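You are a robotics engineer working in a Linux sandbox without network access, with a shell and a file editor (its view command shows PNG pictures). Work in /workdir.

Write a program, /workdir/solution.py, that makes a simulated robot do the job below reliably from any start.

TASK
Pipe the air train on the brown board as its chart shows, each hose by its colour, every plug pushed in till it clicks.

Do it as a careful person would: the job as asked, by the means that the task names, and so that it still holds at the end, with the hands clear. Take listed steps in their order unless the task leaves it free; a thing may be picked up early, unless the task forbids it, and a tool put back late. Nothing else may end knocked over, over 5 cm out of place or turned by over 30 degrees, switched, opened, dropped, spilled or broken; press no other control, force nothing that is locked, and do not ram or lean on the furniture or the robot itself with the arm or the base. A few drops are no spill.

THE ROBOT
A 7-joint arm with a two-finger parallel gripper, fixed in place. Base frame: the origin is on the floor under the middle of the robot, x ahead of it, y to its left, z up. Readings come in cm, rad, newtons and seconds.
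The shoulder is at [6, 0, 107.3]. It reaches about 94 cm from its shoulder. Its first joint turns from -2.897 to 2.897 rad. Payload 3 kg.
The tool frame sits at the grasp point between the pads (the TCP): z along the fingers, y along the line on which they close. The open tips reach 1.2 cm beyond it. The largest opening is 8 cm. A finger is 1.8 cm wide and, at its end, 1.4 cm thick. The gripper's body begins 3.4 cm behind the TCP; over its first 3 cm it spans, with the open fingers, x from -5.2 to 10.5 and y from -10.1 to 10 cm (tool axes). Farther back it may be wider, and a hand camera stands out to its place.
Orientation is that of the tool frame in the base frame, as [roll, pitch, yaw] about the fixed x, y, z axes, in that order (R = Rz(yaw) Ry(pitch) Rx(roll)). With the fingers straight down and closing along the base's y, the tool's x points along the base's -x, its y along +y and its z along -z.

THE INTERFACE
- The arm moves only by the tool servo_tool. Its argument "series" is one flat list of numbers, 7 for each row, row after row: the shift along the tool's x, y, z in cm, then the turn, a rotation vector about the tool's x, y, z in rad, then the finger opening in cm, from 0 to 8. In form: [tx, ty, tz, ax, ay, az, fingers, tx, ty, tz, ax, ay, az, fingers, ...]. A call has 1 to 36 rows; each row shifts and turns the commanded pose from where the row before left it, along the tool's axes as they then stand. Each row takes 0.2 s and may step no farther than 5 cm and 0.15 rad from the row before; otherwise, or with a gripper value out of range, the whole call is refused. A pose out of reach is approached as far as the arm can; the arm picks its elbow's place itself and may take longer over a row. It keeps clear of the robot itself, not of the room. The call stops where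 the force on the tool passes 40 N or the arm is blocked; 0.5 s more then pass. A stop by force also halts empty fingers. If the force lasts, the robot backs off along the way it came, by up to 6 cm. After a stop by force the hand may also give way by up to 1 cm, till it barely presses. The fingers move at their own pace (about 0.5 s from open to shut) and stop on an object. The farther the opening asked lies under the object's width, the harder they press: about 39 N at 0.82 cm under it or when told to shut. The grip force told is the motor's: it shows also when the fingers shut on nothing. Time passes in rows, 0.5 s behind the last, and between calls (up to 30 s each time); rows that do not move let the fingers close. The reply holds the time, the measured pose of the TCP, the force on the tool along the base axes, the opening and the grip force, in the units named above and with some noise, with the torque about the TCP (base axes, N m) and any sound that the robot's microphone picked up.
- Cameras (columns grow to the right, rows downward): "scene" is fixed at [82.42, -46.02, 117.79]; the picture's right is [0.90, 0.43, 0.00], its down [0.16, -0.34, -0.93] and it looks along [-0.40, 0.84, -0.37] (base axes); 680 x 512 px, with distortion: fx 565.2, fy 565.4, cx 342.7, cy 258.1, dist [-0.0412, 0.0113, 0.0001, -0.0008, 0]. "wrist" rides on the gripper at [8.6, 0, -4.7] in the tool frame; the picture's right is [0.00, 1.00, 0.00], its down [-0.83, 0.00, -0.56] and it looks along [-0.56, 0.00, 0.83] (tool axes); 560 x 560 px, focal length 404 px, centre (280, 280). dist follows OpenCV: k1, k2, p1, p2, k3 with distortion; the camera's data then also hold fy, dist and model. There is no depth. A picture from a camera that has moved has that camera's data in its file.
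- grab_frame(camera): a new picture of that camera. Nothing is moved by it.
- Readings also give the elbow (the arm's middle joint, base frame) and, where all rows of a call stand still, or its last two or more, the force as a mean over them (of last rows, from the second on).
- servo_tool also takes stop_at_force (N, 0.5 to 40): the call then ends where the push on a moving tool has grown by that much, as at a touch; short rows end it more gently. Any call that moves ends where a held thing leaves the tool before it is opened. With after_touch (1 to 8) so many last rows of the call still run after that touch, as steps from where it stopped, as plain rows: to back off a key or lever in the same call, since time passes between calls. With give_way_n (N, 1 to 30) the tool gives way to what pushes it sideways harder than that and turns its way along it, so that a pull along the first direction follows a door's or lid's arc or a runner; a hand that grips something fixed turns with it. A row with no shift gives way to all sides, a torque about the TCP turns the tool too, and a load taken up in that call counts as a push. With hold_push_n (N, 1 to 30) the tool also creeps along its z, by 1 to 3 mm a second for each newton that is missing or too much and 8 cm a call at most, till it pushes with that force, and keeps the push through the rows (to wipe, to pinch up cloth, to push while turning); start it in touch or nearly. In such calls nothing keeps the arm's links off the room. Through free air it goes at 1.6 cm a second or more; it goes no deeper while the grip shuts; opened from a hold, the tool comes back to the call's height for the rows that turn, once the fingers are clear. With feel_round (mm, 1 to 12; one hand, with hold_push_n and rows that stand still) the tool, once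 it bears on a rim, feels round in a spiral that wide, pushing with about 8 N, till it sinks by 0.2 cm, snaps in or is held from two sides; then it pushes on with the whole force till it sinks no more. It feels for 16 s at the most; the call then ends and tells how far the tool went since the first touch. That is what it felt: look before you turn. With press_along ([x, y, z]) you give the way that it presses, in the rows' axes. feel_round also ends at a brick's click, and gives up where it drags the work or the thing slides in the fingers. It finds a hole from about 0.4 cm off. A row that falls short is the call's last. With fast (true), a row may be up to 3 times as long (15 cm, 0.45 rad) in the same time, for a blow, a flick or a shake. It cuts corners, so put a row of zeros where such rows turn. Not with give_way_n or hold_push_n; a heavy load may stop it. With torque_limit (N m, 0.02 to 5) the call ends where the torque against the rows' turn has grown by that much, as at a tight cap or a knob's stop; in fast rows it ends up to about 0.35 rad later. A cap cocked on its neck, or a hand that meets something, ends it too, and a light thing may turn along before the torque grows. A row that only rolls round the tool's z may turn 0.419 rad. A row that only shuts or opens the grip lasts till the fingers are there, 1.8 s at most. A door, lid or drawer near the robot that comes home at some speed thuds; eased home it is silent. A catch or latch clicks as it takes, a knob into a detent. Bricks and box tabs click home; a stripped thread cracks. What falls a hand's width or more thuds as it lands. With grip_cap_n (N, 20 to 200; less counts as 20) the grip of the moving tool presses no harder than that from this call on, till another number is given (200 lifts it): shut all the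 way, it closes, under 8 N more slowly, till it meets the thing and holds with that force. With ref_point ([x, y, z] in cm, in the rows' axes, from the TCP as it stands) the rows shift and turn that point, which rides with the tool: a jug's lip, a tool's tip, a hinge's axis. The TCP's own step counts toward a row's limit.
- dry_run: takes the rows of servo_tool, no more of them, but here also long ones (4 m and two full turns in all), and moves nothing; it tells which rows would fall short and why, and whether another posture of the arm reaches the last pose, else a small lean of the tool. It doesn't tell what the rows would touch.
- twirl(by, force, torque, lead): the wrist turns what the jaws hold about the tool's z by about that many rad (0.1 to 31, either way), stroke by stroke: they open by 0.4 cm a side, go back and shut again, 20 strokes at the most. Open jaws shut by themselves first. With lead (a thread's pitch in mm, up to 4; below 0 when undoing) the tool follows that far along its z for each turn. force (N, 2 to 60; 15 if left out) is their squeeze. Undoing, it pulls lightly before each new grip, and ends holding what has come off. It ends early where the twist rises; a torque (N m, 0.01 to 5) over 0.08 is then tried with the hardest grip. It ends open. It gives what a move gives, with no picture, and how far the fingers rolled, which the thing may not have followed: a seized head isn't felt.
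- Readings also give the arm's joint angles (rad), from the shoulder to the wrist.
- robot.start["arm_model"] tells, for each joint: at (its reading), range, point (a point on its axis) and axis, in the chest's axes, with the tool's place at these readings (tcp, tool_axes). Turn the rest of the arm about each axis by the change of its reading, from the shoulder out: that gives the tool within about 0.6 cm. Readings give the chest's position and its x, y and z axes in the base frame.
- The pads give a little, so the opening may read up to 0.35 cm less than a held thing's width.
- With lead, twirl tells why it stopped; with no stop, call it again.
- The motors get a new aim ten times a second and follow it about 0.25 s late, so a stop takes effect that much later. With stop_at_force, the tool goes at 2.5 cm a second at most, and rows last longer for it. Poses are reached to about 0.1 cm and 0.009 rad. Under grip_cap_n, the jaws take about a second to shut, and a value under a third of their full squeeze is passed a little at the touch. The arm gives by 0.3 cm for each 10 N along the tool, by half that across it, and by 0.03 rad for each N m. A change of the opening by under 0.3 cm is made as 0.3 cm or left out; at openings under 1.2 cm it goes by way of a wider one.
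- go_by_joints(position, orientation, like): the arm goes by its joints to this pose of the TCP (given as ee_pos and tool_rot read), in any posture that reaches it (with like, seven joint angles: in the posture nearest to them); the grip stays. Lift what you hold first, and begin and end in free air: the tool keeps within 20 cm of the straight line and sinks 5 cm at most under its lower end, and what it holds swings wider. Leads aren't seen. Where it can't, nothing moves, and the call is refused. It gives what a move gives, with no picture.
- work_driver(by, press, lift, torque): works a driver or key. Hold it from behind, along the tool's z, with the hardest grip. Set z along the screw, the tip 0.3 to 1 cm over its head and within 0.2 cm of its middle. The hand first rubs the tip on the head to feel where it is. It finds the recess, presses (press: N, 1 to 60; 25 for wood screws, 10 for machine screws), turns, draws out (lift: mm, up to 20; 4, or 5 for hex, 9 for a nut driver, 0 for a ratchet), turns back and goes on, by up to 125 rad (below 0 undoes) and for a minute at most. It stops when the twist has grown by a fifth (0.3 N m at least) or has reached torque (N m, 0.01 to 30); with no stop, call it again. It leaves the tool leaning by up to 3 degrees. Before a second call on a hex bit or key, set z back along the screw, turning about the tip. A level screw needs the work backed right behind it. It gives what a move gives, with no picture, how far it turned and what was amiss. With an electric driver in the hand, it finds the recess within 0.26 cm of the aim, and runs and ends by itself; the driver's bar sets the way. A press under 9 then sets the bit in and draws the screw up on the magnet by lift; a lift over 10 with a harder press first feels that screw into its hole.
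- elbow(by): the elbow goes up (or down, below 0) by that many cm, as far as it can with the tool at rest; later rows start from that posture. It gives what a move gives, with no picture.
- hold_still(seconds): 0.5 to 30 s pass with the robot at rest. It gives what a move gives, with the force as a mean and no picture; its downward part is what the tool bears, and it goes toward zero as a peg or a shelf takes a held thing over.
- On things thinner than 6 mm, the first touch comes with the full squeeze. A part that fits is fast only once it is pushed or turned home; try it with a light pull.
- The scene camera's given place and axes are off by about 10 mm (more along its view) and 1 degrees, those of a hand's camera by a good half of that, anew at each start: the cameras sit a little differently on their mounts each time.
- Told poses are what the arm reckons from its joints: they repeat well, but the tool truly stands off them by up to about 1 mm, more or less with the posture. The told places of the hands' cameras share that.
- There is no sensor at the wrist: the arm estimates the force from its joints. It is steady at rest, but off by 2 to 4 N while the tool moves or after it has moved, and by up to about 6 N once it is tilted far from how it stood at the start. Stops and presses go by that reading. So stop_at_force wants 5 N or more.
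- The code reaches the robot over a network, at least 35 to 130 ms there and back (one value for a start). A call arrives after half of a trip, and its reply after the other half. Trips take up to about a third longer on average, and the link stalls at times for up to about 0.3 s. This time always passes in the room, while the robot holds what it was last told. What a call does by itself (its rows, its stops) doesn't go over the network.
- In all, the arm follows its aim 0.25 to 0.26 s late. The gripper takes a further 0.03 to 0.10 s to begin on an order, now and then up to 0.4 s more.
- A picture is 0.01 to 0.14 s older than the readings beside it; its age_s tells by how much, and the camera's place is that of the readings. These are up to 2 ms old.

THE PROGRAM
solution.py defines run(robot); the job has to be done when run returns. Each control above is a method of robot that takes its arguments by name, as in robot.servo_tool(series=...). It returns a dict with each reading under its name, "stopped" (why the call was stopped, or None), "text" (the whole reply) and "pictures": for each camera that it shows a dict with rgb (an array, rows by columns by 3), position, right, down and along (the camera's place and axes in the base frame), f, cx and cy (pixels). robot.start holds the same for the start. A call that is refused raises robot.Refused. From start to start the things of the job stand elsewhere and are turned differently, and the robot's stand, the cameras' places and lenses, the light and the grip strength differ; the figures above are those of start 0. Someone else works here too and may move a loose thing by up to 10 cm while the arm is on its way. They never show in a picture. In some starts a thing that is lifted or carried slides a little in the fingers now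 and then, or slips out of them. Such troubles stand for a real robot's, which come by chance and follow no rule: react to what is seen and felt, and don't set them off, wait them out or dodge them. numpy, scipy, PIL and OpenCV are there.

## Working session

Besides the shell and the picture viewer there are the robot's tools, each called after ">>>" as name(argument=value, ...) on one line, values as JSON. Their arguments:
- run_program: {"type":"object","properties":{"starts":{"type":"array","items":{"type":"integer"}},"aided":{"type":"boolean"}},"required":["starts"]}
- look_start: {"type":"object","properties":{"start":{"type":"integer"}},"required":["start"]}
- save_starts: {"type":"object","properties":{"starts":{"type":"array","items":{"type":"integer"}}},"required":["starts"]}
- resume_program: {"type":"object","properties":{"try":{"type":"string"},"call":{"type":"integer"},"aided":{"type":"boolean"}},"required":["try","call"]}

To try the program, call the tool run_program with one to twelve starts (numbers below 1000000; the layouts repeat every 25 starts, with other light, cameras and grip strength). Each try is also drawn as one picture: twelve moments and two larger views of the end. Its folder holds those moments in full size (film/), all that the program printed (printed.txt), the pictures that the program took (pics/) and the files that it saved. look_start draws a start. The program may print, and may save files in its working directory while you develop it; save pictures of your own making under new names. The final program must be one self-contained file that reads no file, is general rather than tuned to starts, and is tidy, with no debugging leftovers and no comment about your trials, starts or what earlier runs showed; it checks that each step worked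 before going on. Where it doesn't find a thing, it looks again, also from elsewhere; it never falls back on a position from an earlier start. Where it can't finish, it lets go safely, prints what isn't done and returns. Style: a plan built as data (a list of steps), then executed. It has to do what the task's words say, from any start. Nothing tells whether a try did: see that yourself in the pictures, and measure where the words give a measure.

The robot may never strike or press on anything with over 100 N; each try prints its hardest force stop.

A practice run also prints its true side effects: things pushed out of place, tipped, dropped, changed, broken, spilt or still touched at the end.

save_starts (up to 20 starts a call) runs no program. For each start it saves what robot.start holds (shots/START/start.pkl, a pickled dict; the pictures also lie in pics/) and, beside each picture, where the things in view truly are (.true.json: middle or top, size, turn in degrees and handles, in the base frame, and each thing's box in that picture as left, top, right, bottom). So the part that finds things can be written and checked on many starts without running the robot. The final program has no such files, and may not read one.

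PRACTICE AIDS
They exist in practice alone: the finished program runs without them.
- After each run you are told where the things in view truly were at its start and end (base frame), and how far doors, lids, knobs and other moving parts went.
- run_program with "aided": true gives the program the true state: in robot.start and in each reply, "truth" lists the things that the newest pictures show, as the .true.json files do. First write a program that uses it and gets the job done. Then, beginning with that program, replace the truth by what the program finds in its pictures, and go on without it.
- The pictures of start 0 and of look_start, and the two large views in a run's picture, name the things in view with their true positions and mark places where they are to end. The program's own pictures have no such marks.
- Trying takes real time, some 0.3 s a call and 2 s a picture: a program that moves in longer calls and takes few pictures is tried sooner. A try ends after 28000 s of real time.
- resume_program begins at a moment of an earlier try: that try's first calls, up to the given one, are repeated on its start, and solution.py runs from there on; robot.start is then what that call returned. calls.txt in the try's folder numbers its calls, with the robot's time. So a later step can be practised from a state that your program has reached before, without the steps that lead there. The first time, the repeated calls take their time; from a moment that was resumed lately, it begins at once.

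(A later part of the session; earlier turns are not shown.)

```bash
cd /workdir; ls; ls runs | tail -5; wc -l dev/src/*.py dev/wrap.py; wc runs/016_start0/dbg.txt; ls runs/016_start0
```

```text
__pycache__
dev
pics
runs
shots
solution.py
start0
tmp
012_start0
013_start0
014_start0
015_start0
016_start0
   65 dev/src/a_base.py
  103 dev/src/b_kin.py
   73 dev/src/c_world.py
  180 dev/src/d_view.py
  192 dev/src/e_plugs.py
  151 dev/src/f_arm.py
   81 dev/src/g_grasp.py
  481 dev/src/h_job.py
   61 dev/wrap.py
 1387 total
  341  5234 29446 runs/016_start0/dbg.txt
calls.txt
dbg.txt
film
film.png
log.pkl
pics
printed.txt
solution.py
```

```bash
cd /workdir; cat dev/src/a_base.py dev/src/b_kin.py dev/src/c_world.py
```

```text
"""Pipes the air train on the brown board: five hoses, each plug pushed in till it clicks.

Lengths are in cm, angles in rad. The board's frame has its origin on the table under FLOW IN:
s runs along the row of sockets to the right, d away from the robot, z up.
"""
from collections import namedtuple
from functools import cached_property
from itertools import combinations, permutations, product

import cv2
import numpy as np
from scipy.linalg import solveh_banded
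from scipy.ndimage import map_coordinates
from scipy.optimize import least_squares
from scipy.sparse.csgraph import connected_components
from scipy.spatial import cKDTree
from scipy.spatial.transform import Rotation as Rot

UP = np.array([0.0, 0.0, 1.0])
TABLE = 74.0
CAMERA_AT = np.array([8.6, 0.0, -4.7])
CAMERA_TILT = np.radians(34.2)

Pose = namedtuple("Pose", "p R")


class Trouble(Exception):
    """A step did not work; its text says what was seen or felt."""


def unit(v):
    v = np.asarray(v, float)
    return v / (np.linalg.norm(v, axis=-1, keepdims=True) + 1e-12)


def turn(rotvec):
    return Rot.from_rotvec(rotvec).as_matrix()


def frame(z, x):
    """Axes with the given z, and x as near to the given one as can be."""
    z = unit(z)
    x = unit(x - z * np.dot(x, z))
    return np.column_stack([x, np.cross(z, x), z])


def inverse(pose):
    return Pose(-pose.R.T @ pose.p, pose.R.T)


def compose(a, b):
    return Pose(a.p + a.R @ b.p, a.R @ b.R)


def between(a, b, shift, angle):
    """Poses from behind a up to b, in even steps no longer than shift and angle."""
    w = Rot.from_matrix(a.R.T @ b.R).as_rotvec()
    n = max(1, int(np.ceil(max(np.linalg.norm(b.p - a.p) / shift, np.linalg.norm(w) / angle))))
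    return [Pose(a.p + (b.p - a.p) * k / n, a.R @ turn(w * k / n)) for k in range(1, n + 1)]


def look_pose(target, direction, distance, top):
    """Tool pose whose camera looks at target along direction, the picture's top toward top."""
    R = frame(direction, np.asarray(top, float)) @ turn([0, CAMERA_TILT, 0])
    return Pose(target - distance * unit(direction) - R @ CAMERA_AT, R)


# ---------------------------------------------------------------- the arm's kinematics

class Kinematics:
    """Postures and joint paths from the arm model that the robot tells."""

    def __init__(self, start, origin):
        model = start["arm_model"]
        chest = compose(inverse(origin), Pose(np.array(start["chest position"]), np.array(start["chest axes"]).T))
        self.rest = np.array(model["at"])
        self.low, self.high = np.array(model["range"]).T
        self.points = np.array(model["point"]) @ chest.R.T + chest.p
        self.axes = unit(model["axis"]) @ chest.R.T
        self.tcp = chest.R @ np.array(model["tcp"]) + chest.p
        self.tool = Rot.from_matrix(chest.R @ np.array(model["tool_axes"]).T).as_matrix()
        self.skew = np.array([np.cross(np.eye(3), a) for a in self.axes])
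        self.shoulder, self.chest = self.points[0], chest

    def forward(self, Q):
        """For each posture: the tool's place and axes, and each joint's point and axis."""
        d = (np.atleast_2d(Q) - self.rest)[..., None, None]
        E = np.eye(3) + np.sin(d) * self.skew + (1 - np.cos(d)) * (self.skew @ self.skew)
        R, t = np.eye(3)[None], np.zeros(3)
        P, A = np.empty((2, len(E), 7, 3))
        for i in range(7):
            P[:, i], A[:, i] = R @ self.points[i] + t, R @ self.axes[i]
            R = R @ E[:, i]
            t = P[:, i] - R @ self.points[i]
        return R @ self.tcp + t, R @ self.tool, P, A

    def margin(self, Q):
        return np.minimum(Q - self.low, self.high - Q).min(-1)

    def may_reach(self, pose, spare=0.0):
        """A quick test of whether the wrist's middle can come within the stretched arm's length."""
        flange = pose.p - 20.7 * pose.R[:, 2] - self.shoulder
        along = flange @ pose.R[:, 2]
        return np.hypot(along, np.sqrt(flange @ flange - along ** 2) - 8.8) < 71.0 - spare

    def _miss(self, Q, p, R):
        """How far the tool is off the poses (cm, rad), and how that changes with the joints."""
        p1, R1, P, A = self.forward(Q)
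        error = np.c_[p1 - p, Rot.from_matrix(R1 @ np.swapaxes(R, -1, -2)).as_rotvec()]
        return error, np.concatenate([np.cross(A, p1[:, None] - P), A], 2).transpose(0, 2, 1)

    def _strain(self, Q):
        """How far each joint stands in the zone near its stops, signed."""
        return np.maximum(Q - self.high + 0.45, 0) + np.minimum(Q - self.low - 0.45, 0)

    def postures(self, pose):
        """Different postures that reach the pose, the freest first."""
        bearing = np.arctan2(*((pose.p - self.shoulder) @ self.chest.R)[1::-1])
        seeds = [[bearing - 1.1 * side, 0.3 + 0.7 * abs(side), 1.1 * side, 2.2, wrist, 0.9, roll]
                 for side in (0, 1, -1) for wrist in (0, -2, 2) for roll in (-2.6, -0.8, 1.2)]
        Q = np.clip(seeds, self.low + 0.1, self.high - 0.1)
        weight = np.array([1, 1, 1, 30, 30, 30.0])
        for k in range(45):
            error, J = self._miss(Q, pose.p, pose.R)
            error, J, strain = error * weight, J * weight[:, None], self._strain(Q)
            ease = (4.0 if k < 38 else 0.0) * (strain != 0)
            H = J.transpose(0, 2, 1) @ J + np.eye(7) * (ease + 1.0)[:, None]
            step = -np.linalg.solve(H, (np.einsum("nij,ni->nj", J, error) + ease * strain)[..., None])[..., 0]
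            step /= np.maximum(1, np.abs(step).max(1, keepdims=True) / 0.4)
            Q = np.clip(Q + step, self.low + 0.06, self.high - 0.06)
        Q = Q[np.linalg.norm(self._miss(Q, pose.p, pose.R)[0] * weight, axis=1) < 0.1]
        found = []
        for q in Q[np.argsort((self._strain(Q) ** 2).sum(1))]:
            if all(np.abs(q - other).max() > 0.6 for other in found):
                found.append(q)
        return found

    def follow(self, poses, first, last, steady):
        """A smooth joint path between two postures that keeps to the poses as well as it can.

        Unless steady, the tool may turn freely on the way. The last posture may shift along the
        elbow's swing. Returns the path and its cost.
        """
        n = len(poses)
        p, R = np.array([x.p for x in poses]), np.array([x.R for x in poses])
        Q = first + (last - first) * np.linspace(1 / n, 1, n)[:, None]
        weight = np.tile(np.repeat([1.0, 10.0] if steady else [0.7, 1.0], 3), (n, 1))
        weight[-1] = np.repeat([20, 200], 3)
        ease, smooth = np.full((n, 1), 6.0), 12.0
        ease[-1] = 150
        for _ in range(30):
            error, J = self._miss(Q, p, R)
            error, J, strain = error * weight, J * weight[..., None], self._strain(Q)
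            steps = np.diff(np.vstack([first, Q]), axis=0)
            slope = np.einsum("nij,ni->nj", J, error) + ease * strain + smooth * steps
            slope[:-1] -= smooth * steps[1:]
            stuck = ((Q <= self.low + 0.06) & (slope > 0)) | ((Q >= self.high - 0.06) & (slope < 0))
            H = J.transpose(0, 2, 1) @ J + np.eye(7) * (ease * (strain != 0) + 2 * smooth + 1e6 * stuck)[:, None]
            H[-1] -= np.eye(7) * (smooth - 0.5)
            band = np.zeros((8, 7 * n))
            for k in range(7):
                band[k].reshape(n, 7)[:, :7 - k] = np.diagonal(H, -k, 1, 2)
            band[7, :-7] = -smooth
            step = -solveh_banded(band[:7 * n], slope.ravel(), lower=True).reshape(n, 7)
            Q = np.clip(Q + step / max(1, np.abs(step).max() / 0.3), self.low + 0.06, self.high - 0.06)
        error = self._miss(Q, p, R)[0] * weight
        steps = np.diff(np.vstack([first, Q]), axis=0)
        return Q, (error ** 2).sum() + (ease * self._strain(Q) ** 2).sum() + smooth * (steps ** 2).sum()


# ---------------------------------------------------------------- the workplace, in the board's frame

# Socket faces: place along the row, and height over the table.
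SOCKETS = {name: np.array([s, 0.0, z]) for name, s, z in [
    ("FLOW IN", 0.0, 9.6), ("FLOW OUT", 3.8, 9.6), ("DRYER IN", 8.6, 11.1), ("DRYER OUT", 12.4, 11.1),
    ("TRAP IN", 17.2, 9.1), ("TRAP OUT", 21.0, 9.1), ("FOAM IN", 25.8, 11.1), ("FOAM OUT", 29.6, 11.1),
    ("METER IN", 36.3, 9.1)]}
PUMP_OUTLET = np.array([-9.0, -1.5, 6.5])

# Boxes as s, d and z ranges.
HEADS = [(s - 3.6, s + 3.6, -3.2, 1.65, z - 2.2, z)
         for s, z in [(1.9, 9.6), (10.5, 11.1), (19.1, 9.1), (27.7, 11.1), (36.3, 9.1)]]
OPAQUE = HEADS + [(32.9, 39.7, -3.2, 1.65, 0, 7), (-10.3, -3.7, -3.8, 2.8, 0, 6), (0.4, 3.4, -2.2, 0.8, 0, 7.4)]
COLUMNS = [box for s in (10.5, 19.1, 27.7)
           for box in [(s - 1.8, s + 1.8, -2.6, 1.2, 0, 9), (s - 2.8, s + 2.8, -3.6, 2.2, 0, 1.9)]]
BOARD = (-11.5, 41.0, -5.5, 4.5, 0, 1.2)
CHART_STAND = (-18.0, 46.0, 7.0, 35.0, 0, 27.0)
TABLE_TOP = (-42.0, 76.0, -20.5, 30.0, -5.0, 0.0)
SOLIDS = np.array(OPAQUE + COLUMNS + [BOARD, CHART_STAND, (-99, 150, -20.5, 99, -20, 0)], float)

# A plug along its axis, from the tip: brass pin, eight-sided body, conical sleeve.
PIN_END, BODY_END, SLEEVE_END = 1.4, 3.75, 4.8
PIN_RADIUS, BODY_RADIUS, HOSE_RADIUS = 0.275, 0.775, 0.32


class Plug(namedtuple("Plug", "tip axis")):
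    """A plug's tip, and the way that it points."""

    def at(self, back):
        return self.tip - np.multiply.outer(back, self.axis)

    def moved(self, pose):
        return Plug(pose.p + pose.R @ self.tip, pose.R @ self.axis)


def heading(yaw):
    """The level direction that is turned left by yaw from straight away from the robot."""
    return np.array([-np.sin(yaw), np.cos(yaw), 0.0])


def gap(points, boxes):
    """Distance of each point from the nearest box; below zero inside one."""
    boxes = np.reshape(boxes, (-1, 3, 2))
    out = np.abs(points[..., None, :] - boxes.mean(2)) - np.ptp(boxes, axis=2) / 2
    return (np.linalg.norm(np.maximum(out, 0), axis=-1) + np.minimum(out.max(-1), 0)).min(-1)


def lattice(box, step):
    """Points that fill a box, no farther apart than step."""
    sides = [np.linspace(a, b, int(np.ceil((b - a) / step)) + 1) for a, b in np.reshape(box, (3, 2))]
    return np.stack(np.meshgrid(*sides, indexing="ij"), -1).reshape(-1, 3)


def shell(box, step):
    points = lattice(box, step)
    return points[gap(points, box) > -1e-6]


def finger_boxes(opening):
    """The two fingers in the tool's axes."""
    return [(-0.9, 0.9, *sorted([side * opening / 2, side * (opening / 2 + thick)]), z0, z1)
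            for side in (-1, 1) for thick, z0, z1 in [(1.4, -0.6, 1.2), (2.0, -1.5, -0.6), (2.55, -3.4, -1.5)]]


PALM = np.vstack([shell(box, 1.6) for box in [
    (-2.0, 2.0, -10.1, 10.1, -6.0, -3.4), (-3.1, 3.1, -10.1, 10.1, -10.0, -7.0), (-5.2, -2.7, -1.6, 1.6, -8.3, -4.6),
    (7.2, 10.5, -1.5, 1.5, -7.8, -4.8), (3.0, 7.2, -1.0, 1.0, -9.5, -7.5)]])


def finger_points(opening):
    return np.vstack([shell(box, 0.9) for box in finger_boxes(opening)])
```

```bash
cd /workdir; cat dev/src/d_view.py dev/src/e_plugs.py
```

```text
# ---------------------------------------------------------------- pictures

# Hue and its leeway in degrees, least saturation, and the mix of R, G, B that is zero on grey.
PAINTS = {"red": (1, 9, 0.36, (1, -0.5, -0.5)), "yellow": (43, 10, 0.45, (0.5, 0.5, -1)),
          "green": (131, 20, 0.30, (-0.5, 1, -0.5)), "blue": (224, 10, 0.42, (-0.5, -0.5, 1))}
BRASS = "yellow"


def ramp(x, at, width):
    return np.clip((x - at) / width + 0.5, 0, 1)


def sample(image, uv):
    return map_coordinates(image, [uv[..., 1], uv[..., 0]], order=1, mode="nearest")


def white_of(rgb):
    """The colour that grey things have in this picture."""
    pixels = rgb[::4, ::4].reshape(-1, 3).astype(float)
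    top = pixels.max(1)
    grey = pixels[(np.ptp(pixels, axis=1) < 0.25 * top) & (top > 60) & (top < 240)]
    return np.median(grey / grey.mean(1, keepdims=True), 0) * np.median(grey)


def told_pose(picture):
    axes = np.column_stack([picture[k] for k in ("right", "down", "along")])
    return Pose(np.array(picture["position"], float), Rot.from_matrix(axes).as_matrix())


class View:
    """A picture of the hand camera, with the camera's true pose and the tool's."""

    def __init__(self, picture, camera, tool, opening):
        self.rgb, self.camera, self.tool, self.opening = picture["rgb"], camera, tool, opening
        self.focal, self.centre = picture["f"], np.array([picture["cx"], picture["cy"]]) - 0.5
        self._paint, self._chroma, self._thickness = {}, {}, {}

    def project(self, points):
        """Pixels and depths."""
        local = (points - self.camera.p) @ self.camera.R
        depth = np.maximum(local[..., 2], 0.01)
        return self.centre + self.focal * local[..., :2] / depth[..., None], depth

    def rays(self, uv):
        return np.concatenate([(uv - self.centre) / self.focal, np.ones_like(uv[..., :1])], -1) @ self.camera.R.T

    @cached_property
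    def balanced(self):
        return cv2.GaussianBlur(self.rgb.astype(np.float32), (0, 0), 0.7) / white_of(self.rgb).astype(np.float32)

    @cached_property
    def hsv(self):
        return cv2.split(cv2.cvtColor(self.balanced, cv2.COLOR_RGB2HSV))

    @cached_property
    def horizon(self):
        """For every fourth pixel, the depth at which a finger or a unit blocks the sight."""
        rows, columns = self.rgb.shape[:2]
        rays = self.rays(np.stack(np.meshgrid(np.arange(0, columns, 4), np.arange(0, rows, 4)), -1) + 1.5)
        nearest = np.full(rays.shape[:2], np.inf)
        for boxes, pose in [(OPAQUE, Pose(np.zeros(3), np.eye(3))), (finger_boxes(self.opening), self.tool)]:
            eye, slopes = (self.camera.p - pose.p) @ pose.R, 1 / (rays @ pose.R + 1e-9)
            for box in np.reshape(boxes, (-1, 3, 2)):
                a, b = (box[:, 0] - eye) * slopes, (box[:, 1] - eye) * slopes
                enter, leave = np.minimum(a, b).max(-1), np.maximum(a, b).min(-1)
                nearest = np.where((enter < leave) & (enter > 0), np.minimum(nearest, enter), nearest)
        return nearest

    def sight(self, points):
        """Pixels and depths of the points, and whether each is in plain view."""
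        uv, depth = self.project(points)
        inside = (uv > 1).all(-1) & (uv < np.array(self.rgb.shape[1::-1]) - 2).all(-1) & (depth > 2)
        cell = (uv * inside[..., None] / 4).astype(int)
        return uv, depth, inside & (depth < self.horizon[cell[..., 1], cell[..., 0]] + 0.5)

    def paint(self, colour):
        """How surely each pixel has that colour, from 0 to 1."""
        if colour not in self._paint:
            hue, saturation, value = self.hsv
            if colour == "black":
                self._paint[colour] = ramp(-value, -0.52, 0.16) * ramp(-saturation * value, -0.11, 0.06)
            else:
                middle, leeway, least, _ = PAINTS[colour]
                off = np.abs((hue - middle + 180) % 360 - 180)
                self._paint[colour] = ramp(-off, -leeway, 6) * ramp(saturation, least, 0.2) * ramp(value, 0.08, 0.06)
        return self._paint[colour]

    def chroma(self, colour):
        """A picture that steps down evenly across the outline of a thing of that colour."""
        if colour not in self._chroma:
            mix = PAINTS[colour][3] if colour in PAINTS else (-0.25, -0.25, -0.25)
            self._chroma[colour] = self.balanced @ np.array(mix, np.float32)
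        return self._chroma[colour]

    def thickness(self, colour):
        """Each pixel's distance from the outline of the patch of that colour which it lies in."""
        if colour not in self._thickness:
            mask = (self.paint(colour) > 0.4).astype(np.uint8)
            self._thickness[colour] = cv2.distanceTransform(mask, cv2.DIST_L2, 5)
        return self._thickness[colour]


# ---------------------------------------------------------------- finding the board

def find_rings(view):
    """Pixel centres of the sockets: brass rings round a dark hole, on a white face."""
    image = view.balanced
    warmth = (image[..., 0] - image[..., 2]) / (image[..., 0] + image[..., 2] + 0.14)
    mask = ((warmth > 0.16) & (image.mean(2) > 0.28)).astype(np.uint8)
    outlines, family = cv2.findContours(mask, cv2.RETR_CCOMP, cv2.CHAIN_APPROX_NONE)
    angles, radii = np.linspace(0, 2 * np.pi, 48, endpoint=False), np.linspace(0, 1.5, 61)
    blue, centres = np.ascontiguousarray(image[..., 2]), []
    for outline, (_, _, child, parent) in zip(outlines, family[0] if outlines else []):
        if parent >= 0 or child < 0 or not 20 < len(outline) < 300:
            continue
        centre, (a, b), slant = cv2.fitEllipse(outline)
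        if min(a, b) < 0.3 * max(a, b) or abs(cv2.contourArea(outline) / (np.pi * a * b / 4) - 1) > 0.12:
            continue
        spokes = np.c_[a / 2 * np.cos(angles), b / 2 * np.sin(angles)] @ turn(UP * np.radians(slant))[:2, :2].T
        light = sample(blue, centre + spokes[:, None] * radii[:, None])
        white, brass = np.median(light[:, 54:58]), np.median(light[:, 33:37])
        if np.median(light[:, :8]) > 0.6 * white or white < 1.4 * brass:
            continue
        half = (white + brass) / 2
        step = 35 + np.argmax(light[:, 35:] > half, axis=1)
        k = np.flatnonzero(step > 35)
        if len(k) >= 44:
            before, after = light[k, step[k] - 1], light[k, step[k]]
            rim = centre + spokes[k] * (radii[step[k] - 1] + 0.025 * (half - before) / (after - before))[:, None]
            centres.append(cv2.fitEllipse(rim.astype(np.float32))[0])
    return np.reshape(centres, (-1, 2))


def guess_board(view, shoulder):
    """The board's pose from one picture of most of its sockets, or None."""
    row, rings = np.array(list(SOCKETS.values())), find_rings(view)
    if len(rings) < 6:
        return None
    rays, eye = view.rays(rings), view.camera.p
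    spots = eye[:2] + rays[:, None, :2] * ((TABLE + row[:, 2] - eye[2]) / rays[:, None, 2])[..., None]
    best, pose = 5.5, None
    for (i, j), (a, b) in product(permutations(range(len(rings)), 2), combinations(range(len(row)), 2)):
        along = (spots[j, b] - spots[i, a]) / (row[b, 0] - row[a, 0])
        scale, first = np.linalg.norm(along), spots[i, a] - along * row[a, 0]
        if abs(scale - 1) > 0.07 or (first - shoulder[:2]) @ [-along[1], along[0]] < 0:
            continue
        misses = np.linalg.norm(spots - (first + row[:, :1] * along), axis=2).min(1)
        votes = np.exp(-(misses / 0.3) ** 2).sum()
        if votes > best:
            middle = row[:, 0].mean() * (along - unit(along))
            best, pose = votes, Pose(np.r_[first + middle, TABLE], frame(UP, np.r_[along, 0]))
    return pose


def match_rings(view, leeway):
    """The sockets that the view shows, and the pixel of each."""
    row, rings = np.array(list(SOCKETS.values())), find_rings(view)
    misses = np.linalg.norm(np.cross(row - view.camera.p, unit(view.rays(rings))[:, None]), axis=2)
    near = misses.min(1) < leeway
    return row[misses.argmin(1)[near]], rings[near]


def calibrate(views):
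    """Corrections to the camera's mount and to the board's pose, from the sockets in several views."""
    seen = [(view, *match_rings(view, 1.8)) for view in views]

    def misses(x):
        out = [x[:3] / 0.6 * 0.3, x[3:6] / 0.012 * 0.3, x[8:9] / 0.5 * 0.3]
        for view, sockets, pixels in seen:
            camera = compose(view.camera, Pose(x[:3], turn(x[3:6])))
            local = (sockets @ turn(UP * x[9]).T + x[6:9] - camera.p) @ camera.R
            out.append((view.centre + view.focal * local[:, :2] / local[:, 2:] - pixels).ravel())
        return np.concatenate(out)

    fit = least_squares(misses, np.zeros(10), loss="soft_l1", f_scale=0.5)
    if sum(len(pixels) for _, _, pixels in seen) < 25 or np.median(np.abs(fit.fun)) > 1.5:
        raise Trouble("the sockets in the pictures don't agree")
    return Pose(fit.x[:3], turn(fit.x[3:6])), Pose(fit.x[6:9], turn(UP * fit.x[9]))


# ---------------------------------------------------------------- finding plugs and hoses

def stencil(backs, sides):
    return np.array([(back, side) for back in backs for side in sides], float)


# Spots on and round a plug's picture (back from the tip, sideways), and what they should show.
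LOOKS = [("brass", True, 0.2, stencil([0.2, 0.6, 1.0], [0])),
         ("either", False, 0.15, np.r_[stencil([0.3, 0.8], [-0.6, 0.6]), stencil([-0.55], [-0.2, 0.2])]),
         ("own", True, 0.35, stencil([1.7, 2.3, 2.9, 3.5], [-0.52, 0, 0.52])),
         ("own", False, 0.15, np.r_[stencil([1.9, 2.6, 3.3], [-1.1, 1.1]), stencil([4.35, 5.0], [-0.8, 0.8])]),
         ("own", True, 0.15, stencil([4.2, 4.8, 5.5, 6.2], [0]))]


def sphere(count):
    z = np.linspace(-1, 1, count + 2)[1:-1]
    angle = np.arange(count) * np.pi * (3 - np.sqrt(5))
    return np.c_[np.sqrt(1 - z * z) * np.cos(angle), np.sqrt(1 - z * z) * np.sin(angle), z]


def likeness(views, colour, tips, axes):
    """How much each of these places looks like a plug of that colour, from 0 to 1."""
    tips, axes = np.atleast_2d(tips, axes)
    total = np.zeros(len(tips))
    for kind, present, weight, spots in LOOKS:
        agree, seen = np.full(len(tips), 0.05), np.full(len(tips), 0.1)
        for view in views:
            sideways = unit(np.cross(axes, tips - view.camera.p))
            uv, _, clear = view.sight(tips[:, None] - spots[:, :1] * axes[:, None] + spots[:, 1:] * sideways[:, None])
            wanted = {"brass": [BRASS], "own": [colour], "either": [BRASS, colour]}[kind]
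            shown = np.max([sample(view.paint(c), uv) for c in wanted], axis=0)
            agree += (clear * (shown if present else 1 - shown)).mean(1)
            seen += clear.mean(1)
        total += weight * np.log(0.05 + 0.95 * agree / seen)
    return np.exp(total)


def carve(views, colour, box, least, step=0.35):
    """Points of the box at which all views that see them show the colour, and how thick it is there."""
    points = lattice(box, step)
    thick, seen = np.zeros((2, len(points)))
    for view in views:
        uv, depth, clear = view.sight(points)
        here = sample(view.thickness(colour), uv) * depth / view.focal
        keep = ~clear | (here > least)
        points, thick, seen = points[keep], (thick + clear * np.minimum(here, 0.8))[keep], (seen + clear)[keep]
    keep = (seen >= min(2, len(views))) & (gap(points, OPAQUE) > 0)
    return points[keep], (thick / np.maximum(seen, 1))[keep]


def peaks(points, values, apart, most):
    """The points of highest value that lie no closer together than apart."""
    points, out = points[np.argsort(-values)], []
    while len(points) and len(out) < most:
        out.append(points[0])
        points = points[np.linalg.norm(points - points[0], axis=1) > apart]
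    return np.reshape(out, (-1, 3))


def outline(plug, view):
    """Points on the plug's outline in this view, their outward directions, and which are brass."""
    sideways = unit(np.cross(plug.axis, plug.at(2.4) - view.camera.p))
    nearer = np.cross(plug.axis, sideways)
    rows = []
    for side in (-1, 1):
        rows += [(back, side * PIN_RADIUS, 0, side, True) for back in np.linspace(0.25, 1.0, 5)]
        rows += [(back, side * BODY_RADIUS, 0, side, False) for back in np.linspace(1.6, 3.5, 11)]
        rows += [(back, side * (0.505 - 0.125 * (back - BODY_END)), 0, side, False) for back in (4.1, 4.3, 4.5)]
        rows += [(0, side * w, 0.2, 0, True) for w in (0.03, 0.08, 0.13)]
        rows += [(PIN_END, side * w, 0.72, 0, False) for w in (0.42, 0.5, 0.58)]
    back, lateral, rim, side, brass = np.array(rows).T
    facing = np.sign((view.camera.p - plug.at(back)) @ plug.axis)
    bulge = -facing * np.sqrt(np.maximum(rim ** 2 - lateral ** 2, 0))
    points = plug.at(back) + lateral[:, None] * sideways + bulge[:, None] * nearer
    return points, side[:, None] * sideways + (side == 0)[:, None] * plug.axis, brass > 0


def edges_near(plug, view, colour, reach):
    """Where the picture's edges lie next to the plug's outline: pixels, normals and their weights."""
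    points, outward, brass = outline(plug, view)
    uv, depth, clear = view.sight(points)
    normals = unit(view.project(points + 0.1 * outward)[0] - uv)
    span = max(2.0, reach * view.focal / depth.mean())
    offsets = np.arange(-span - 1, span + 1.1, 0.5)
    lines = uv[:, None] + normals[:, None] * offsets[:, None]
    level = np.where(brass[:, None], sample(view.chroma(BRASS), lines), sample(view.chroma(colour), lines))
    inside = np.where(brass, sample(view.paint(BRASS), uv - normals * min(span, 4)),
                      sample(view.paint(colour), uv - normals * min(span, 4)))
    fall = level[:, :-2] - level[:, 2:]
    k, line = 1 + fall[:, 1:-1].argmax(1), np.arange(len(uv))
    before, top, after = fall[line, k - 1], fall[line, k], fall[line, k + 1]
    shift = offsets[k + 1] + 0.25 * np.clip((before - after) / np.minimum(before - 2 * top + after, -1e-6), -1, 1)
    weight = clear * (top >= np.maximum(before, after)) * ramp(top, 0.035, 0.05) * (0.4 + 0.6 * inside)
    return uv + normals * shift[:, None], normals, weight


def fit_plug(views, colour, plug, prior=lambda plug: []):
    """The plug moved till its outline lies on the edges in the views, and the share of it that does."""
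    for reach in (0.3, 0.2, 0.1, 0.05):
        edges = [edges_near(plug, view, colour, reach) for view in views]
        start, across = plug, frame(plug.axis, np.roll(plug.axis, 1) * [1, -1, 1] + 0.01)[:, :2]

        def shifted(x):
            axis = unit(start.axis + across @ x[3:])
            return Plug(start.at(2.4) + x[:3] + 2.4 * axis, axis)

        def misses(x):
            moved = shifted(x)
            return np.concatenate([weight * ((view.project(outline(moved, view)[0])[0] - uv) * normals).sum(1)
                                   for view, (uv, normals, weight) in zip(views, edges)] + [prior(moved), x * 1.5])

        fit = least_squares(misses, np.zeros(5), loss="cauchy", f_scale=0.5 + 3 * reach, max_nfev=8)
        plug = shifted(fit.x)
    weights = np.concatenate([weight for _, _, weight in edges])
    return plug, np.mean((weights > 0.25) & (np.abs(fit.fun[:len(weights)]) < weights))


def best_near(views, colour, plug, spread):
    """The most plug-like place round the given one, by a random search that narrows."""
    random = np.random.default_rng(0)
    middle, axis = plug.at(2.4), plug.axis
    for scale in spread * 0.65 ** np.arange(5):
        axes = np.vstack([axis, unit(axis + random.normal(0, 0.4 * scale, (120, 3)))])
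        middles = np.vstack([middle, middle + random.normal(0, scale, (120, 3))])
        top = np.argsort(-likeness(views, colour, middles + 2.4 * axes, axes))[:6]
        middle, axis = middles[top].mean(0), unit(axes[top].mean(0))
    return Plug(middle + 2.4 * axis, axis)


def find_plugs(views, colour, box):
    """The loose plugs of that colour whose bodies lie in the box, the clearest first."""
    points, thick = carve(views, colour, box, 0.3)
    for view in views:
        uv, depth, clear = view.sight(points)
        to_brass = cv2.distanceTransform((view.paint(BRASS) < 0.5).astype(np.uint8), cv2.DIST_L2, 3)
        thick = thick - 0.2 * (clear & (sample(to_brass, uv) * depth / view.focal > 2.2))
    axes = np.repeat(sphere(150), 3, axis=0)
    guesses = []
    for middle in peaks(points, thick, 0.9, 40):
        tips = middle + np.tile([2.0, 2.6, 3.2], 150)[:, None] * axes
        score = likeness(views, colour, tips, axes)
        guesses.append((score.max(), Plug(tips[score.argmax()], axes[score.argmax()])))
    found = []
    for score, plug in sorted(guesses, key=lambda g: -g[0])[:10]:
        if score > 0.4 and all(np.linalg.norm(plug.at(2.6) - other.at(2.6)) > 1.1 for _, other in found):
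            plug = fit_plug(views, colour, best_near(views, colour, plug, 0.4))[0]
            found.append((likeness(views, colour, *plug)[0], plug))
    plugs = []
    for score, plug in sorted(found, key=lambda f: -f[0]):
        if score > 0.68 and all(np.linalg.norm(plug.at(2.6) - other.at(2.6)) > 1.35 for other in plugs):
            plugs.append(plug)
    return plugs


def find_hose(views, colour, box):
    """Points of the hose of that colour: the large connected pieces of what all views show."""
    points, _ = carve(views, colour, box, 0.12, 0.4)
    points = points[gap(points, CHART_STAND) > 0.3]
    if colour == "black":
        points = points[(gap(points, OPAQUE + COLUMNS + [BOARD]) > 1.5) & (points[:, 1] > TABLE_TOP[2] + 1.5)]
    elif colour == BRASS:
        rings = np.linalg.norm(points[:, None] - np.array(list(SOCKETS.values())), axis=2).min(1)
        points = points[(gap(points, COLUMNS) > 0.4) & (rings > 1.3)]
    if len(points) < 30:
        return points[:0]
    tree = cKDTree(points)
    _, piece = connected_components(tree.sparse_distance_matrix(tree, 1.5, output_type="coo_matrix"))
    sizes = np.bincount(piece)
    return points[sizes[piece] >= max(30, 0.25 * sizes.max())]


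def stretches(points):
    """Middles and directions of the plain stretches of a hose."""
    tree, out = cKDTree(points), []
    for seed in peaks(points, -points[:, 2], 1.2, 60):
        near = points[tree.query_ball_point(points[tree.query_ball_point(seed, 0.9)].mean(0), 1.5)]
        if len(near) > 8:
            middle, lying = near.mean(0), near[:, 2].min() < 0.5 and near[:, 2].mean() < 0.9
            spreads, directions = np.linalg.eigh(np.cov((near * [1, 1, not lying]).T))
            if spreads[2] > 2.5 * spreads[1]:
                out.append((np.r_[middle[:2], HOSE_RADIUS] if lying else middle, directions[:, 2]))
    return out


def pieces_seen(view, colour, points):
    """Into how many pieces the things that lie over a hose cut its picture."""
    _, labels = cv2.connectedComponents((view.paint(colour) > 0.3).astype(np.uint8))
    uv, _, clear = view.sight(points)
    hits = np.bincount(labels[tuple(uv[clear].round().astype(int).T[::-1])], minlength=1)
    return int((hits[1:] >= 4).sum())
```

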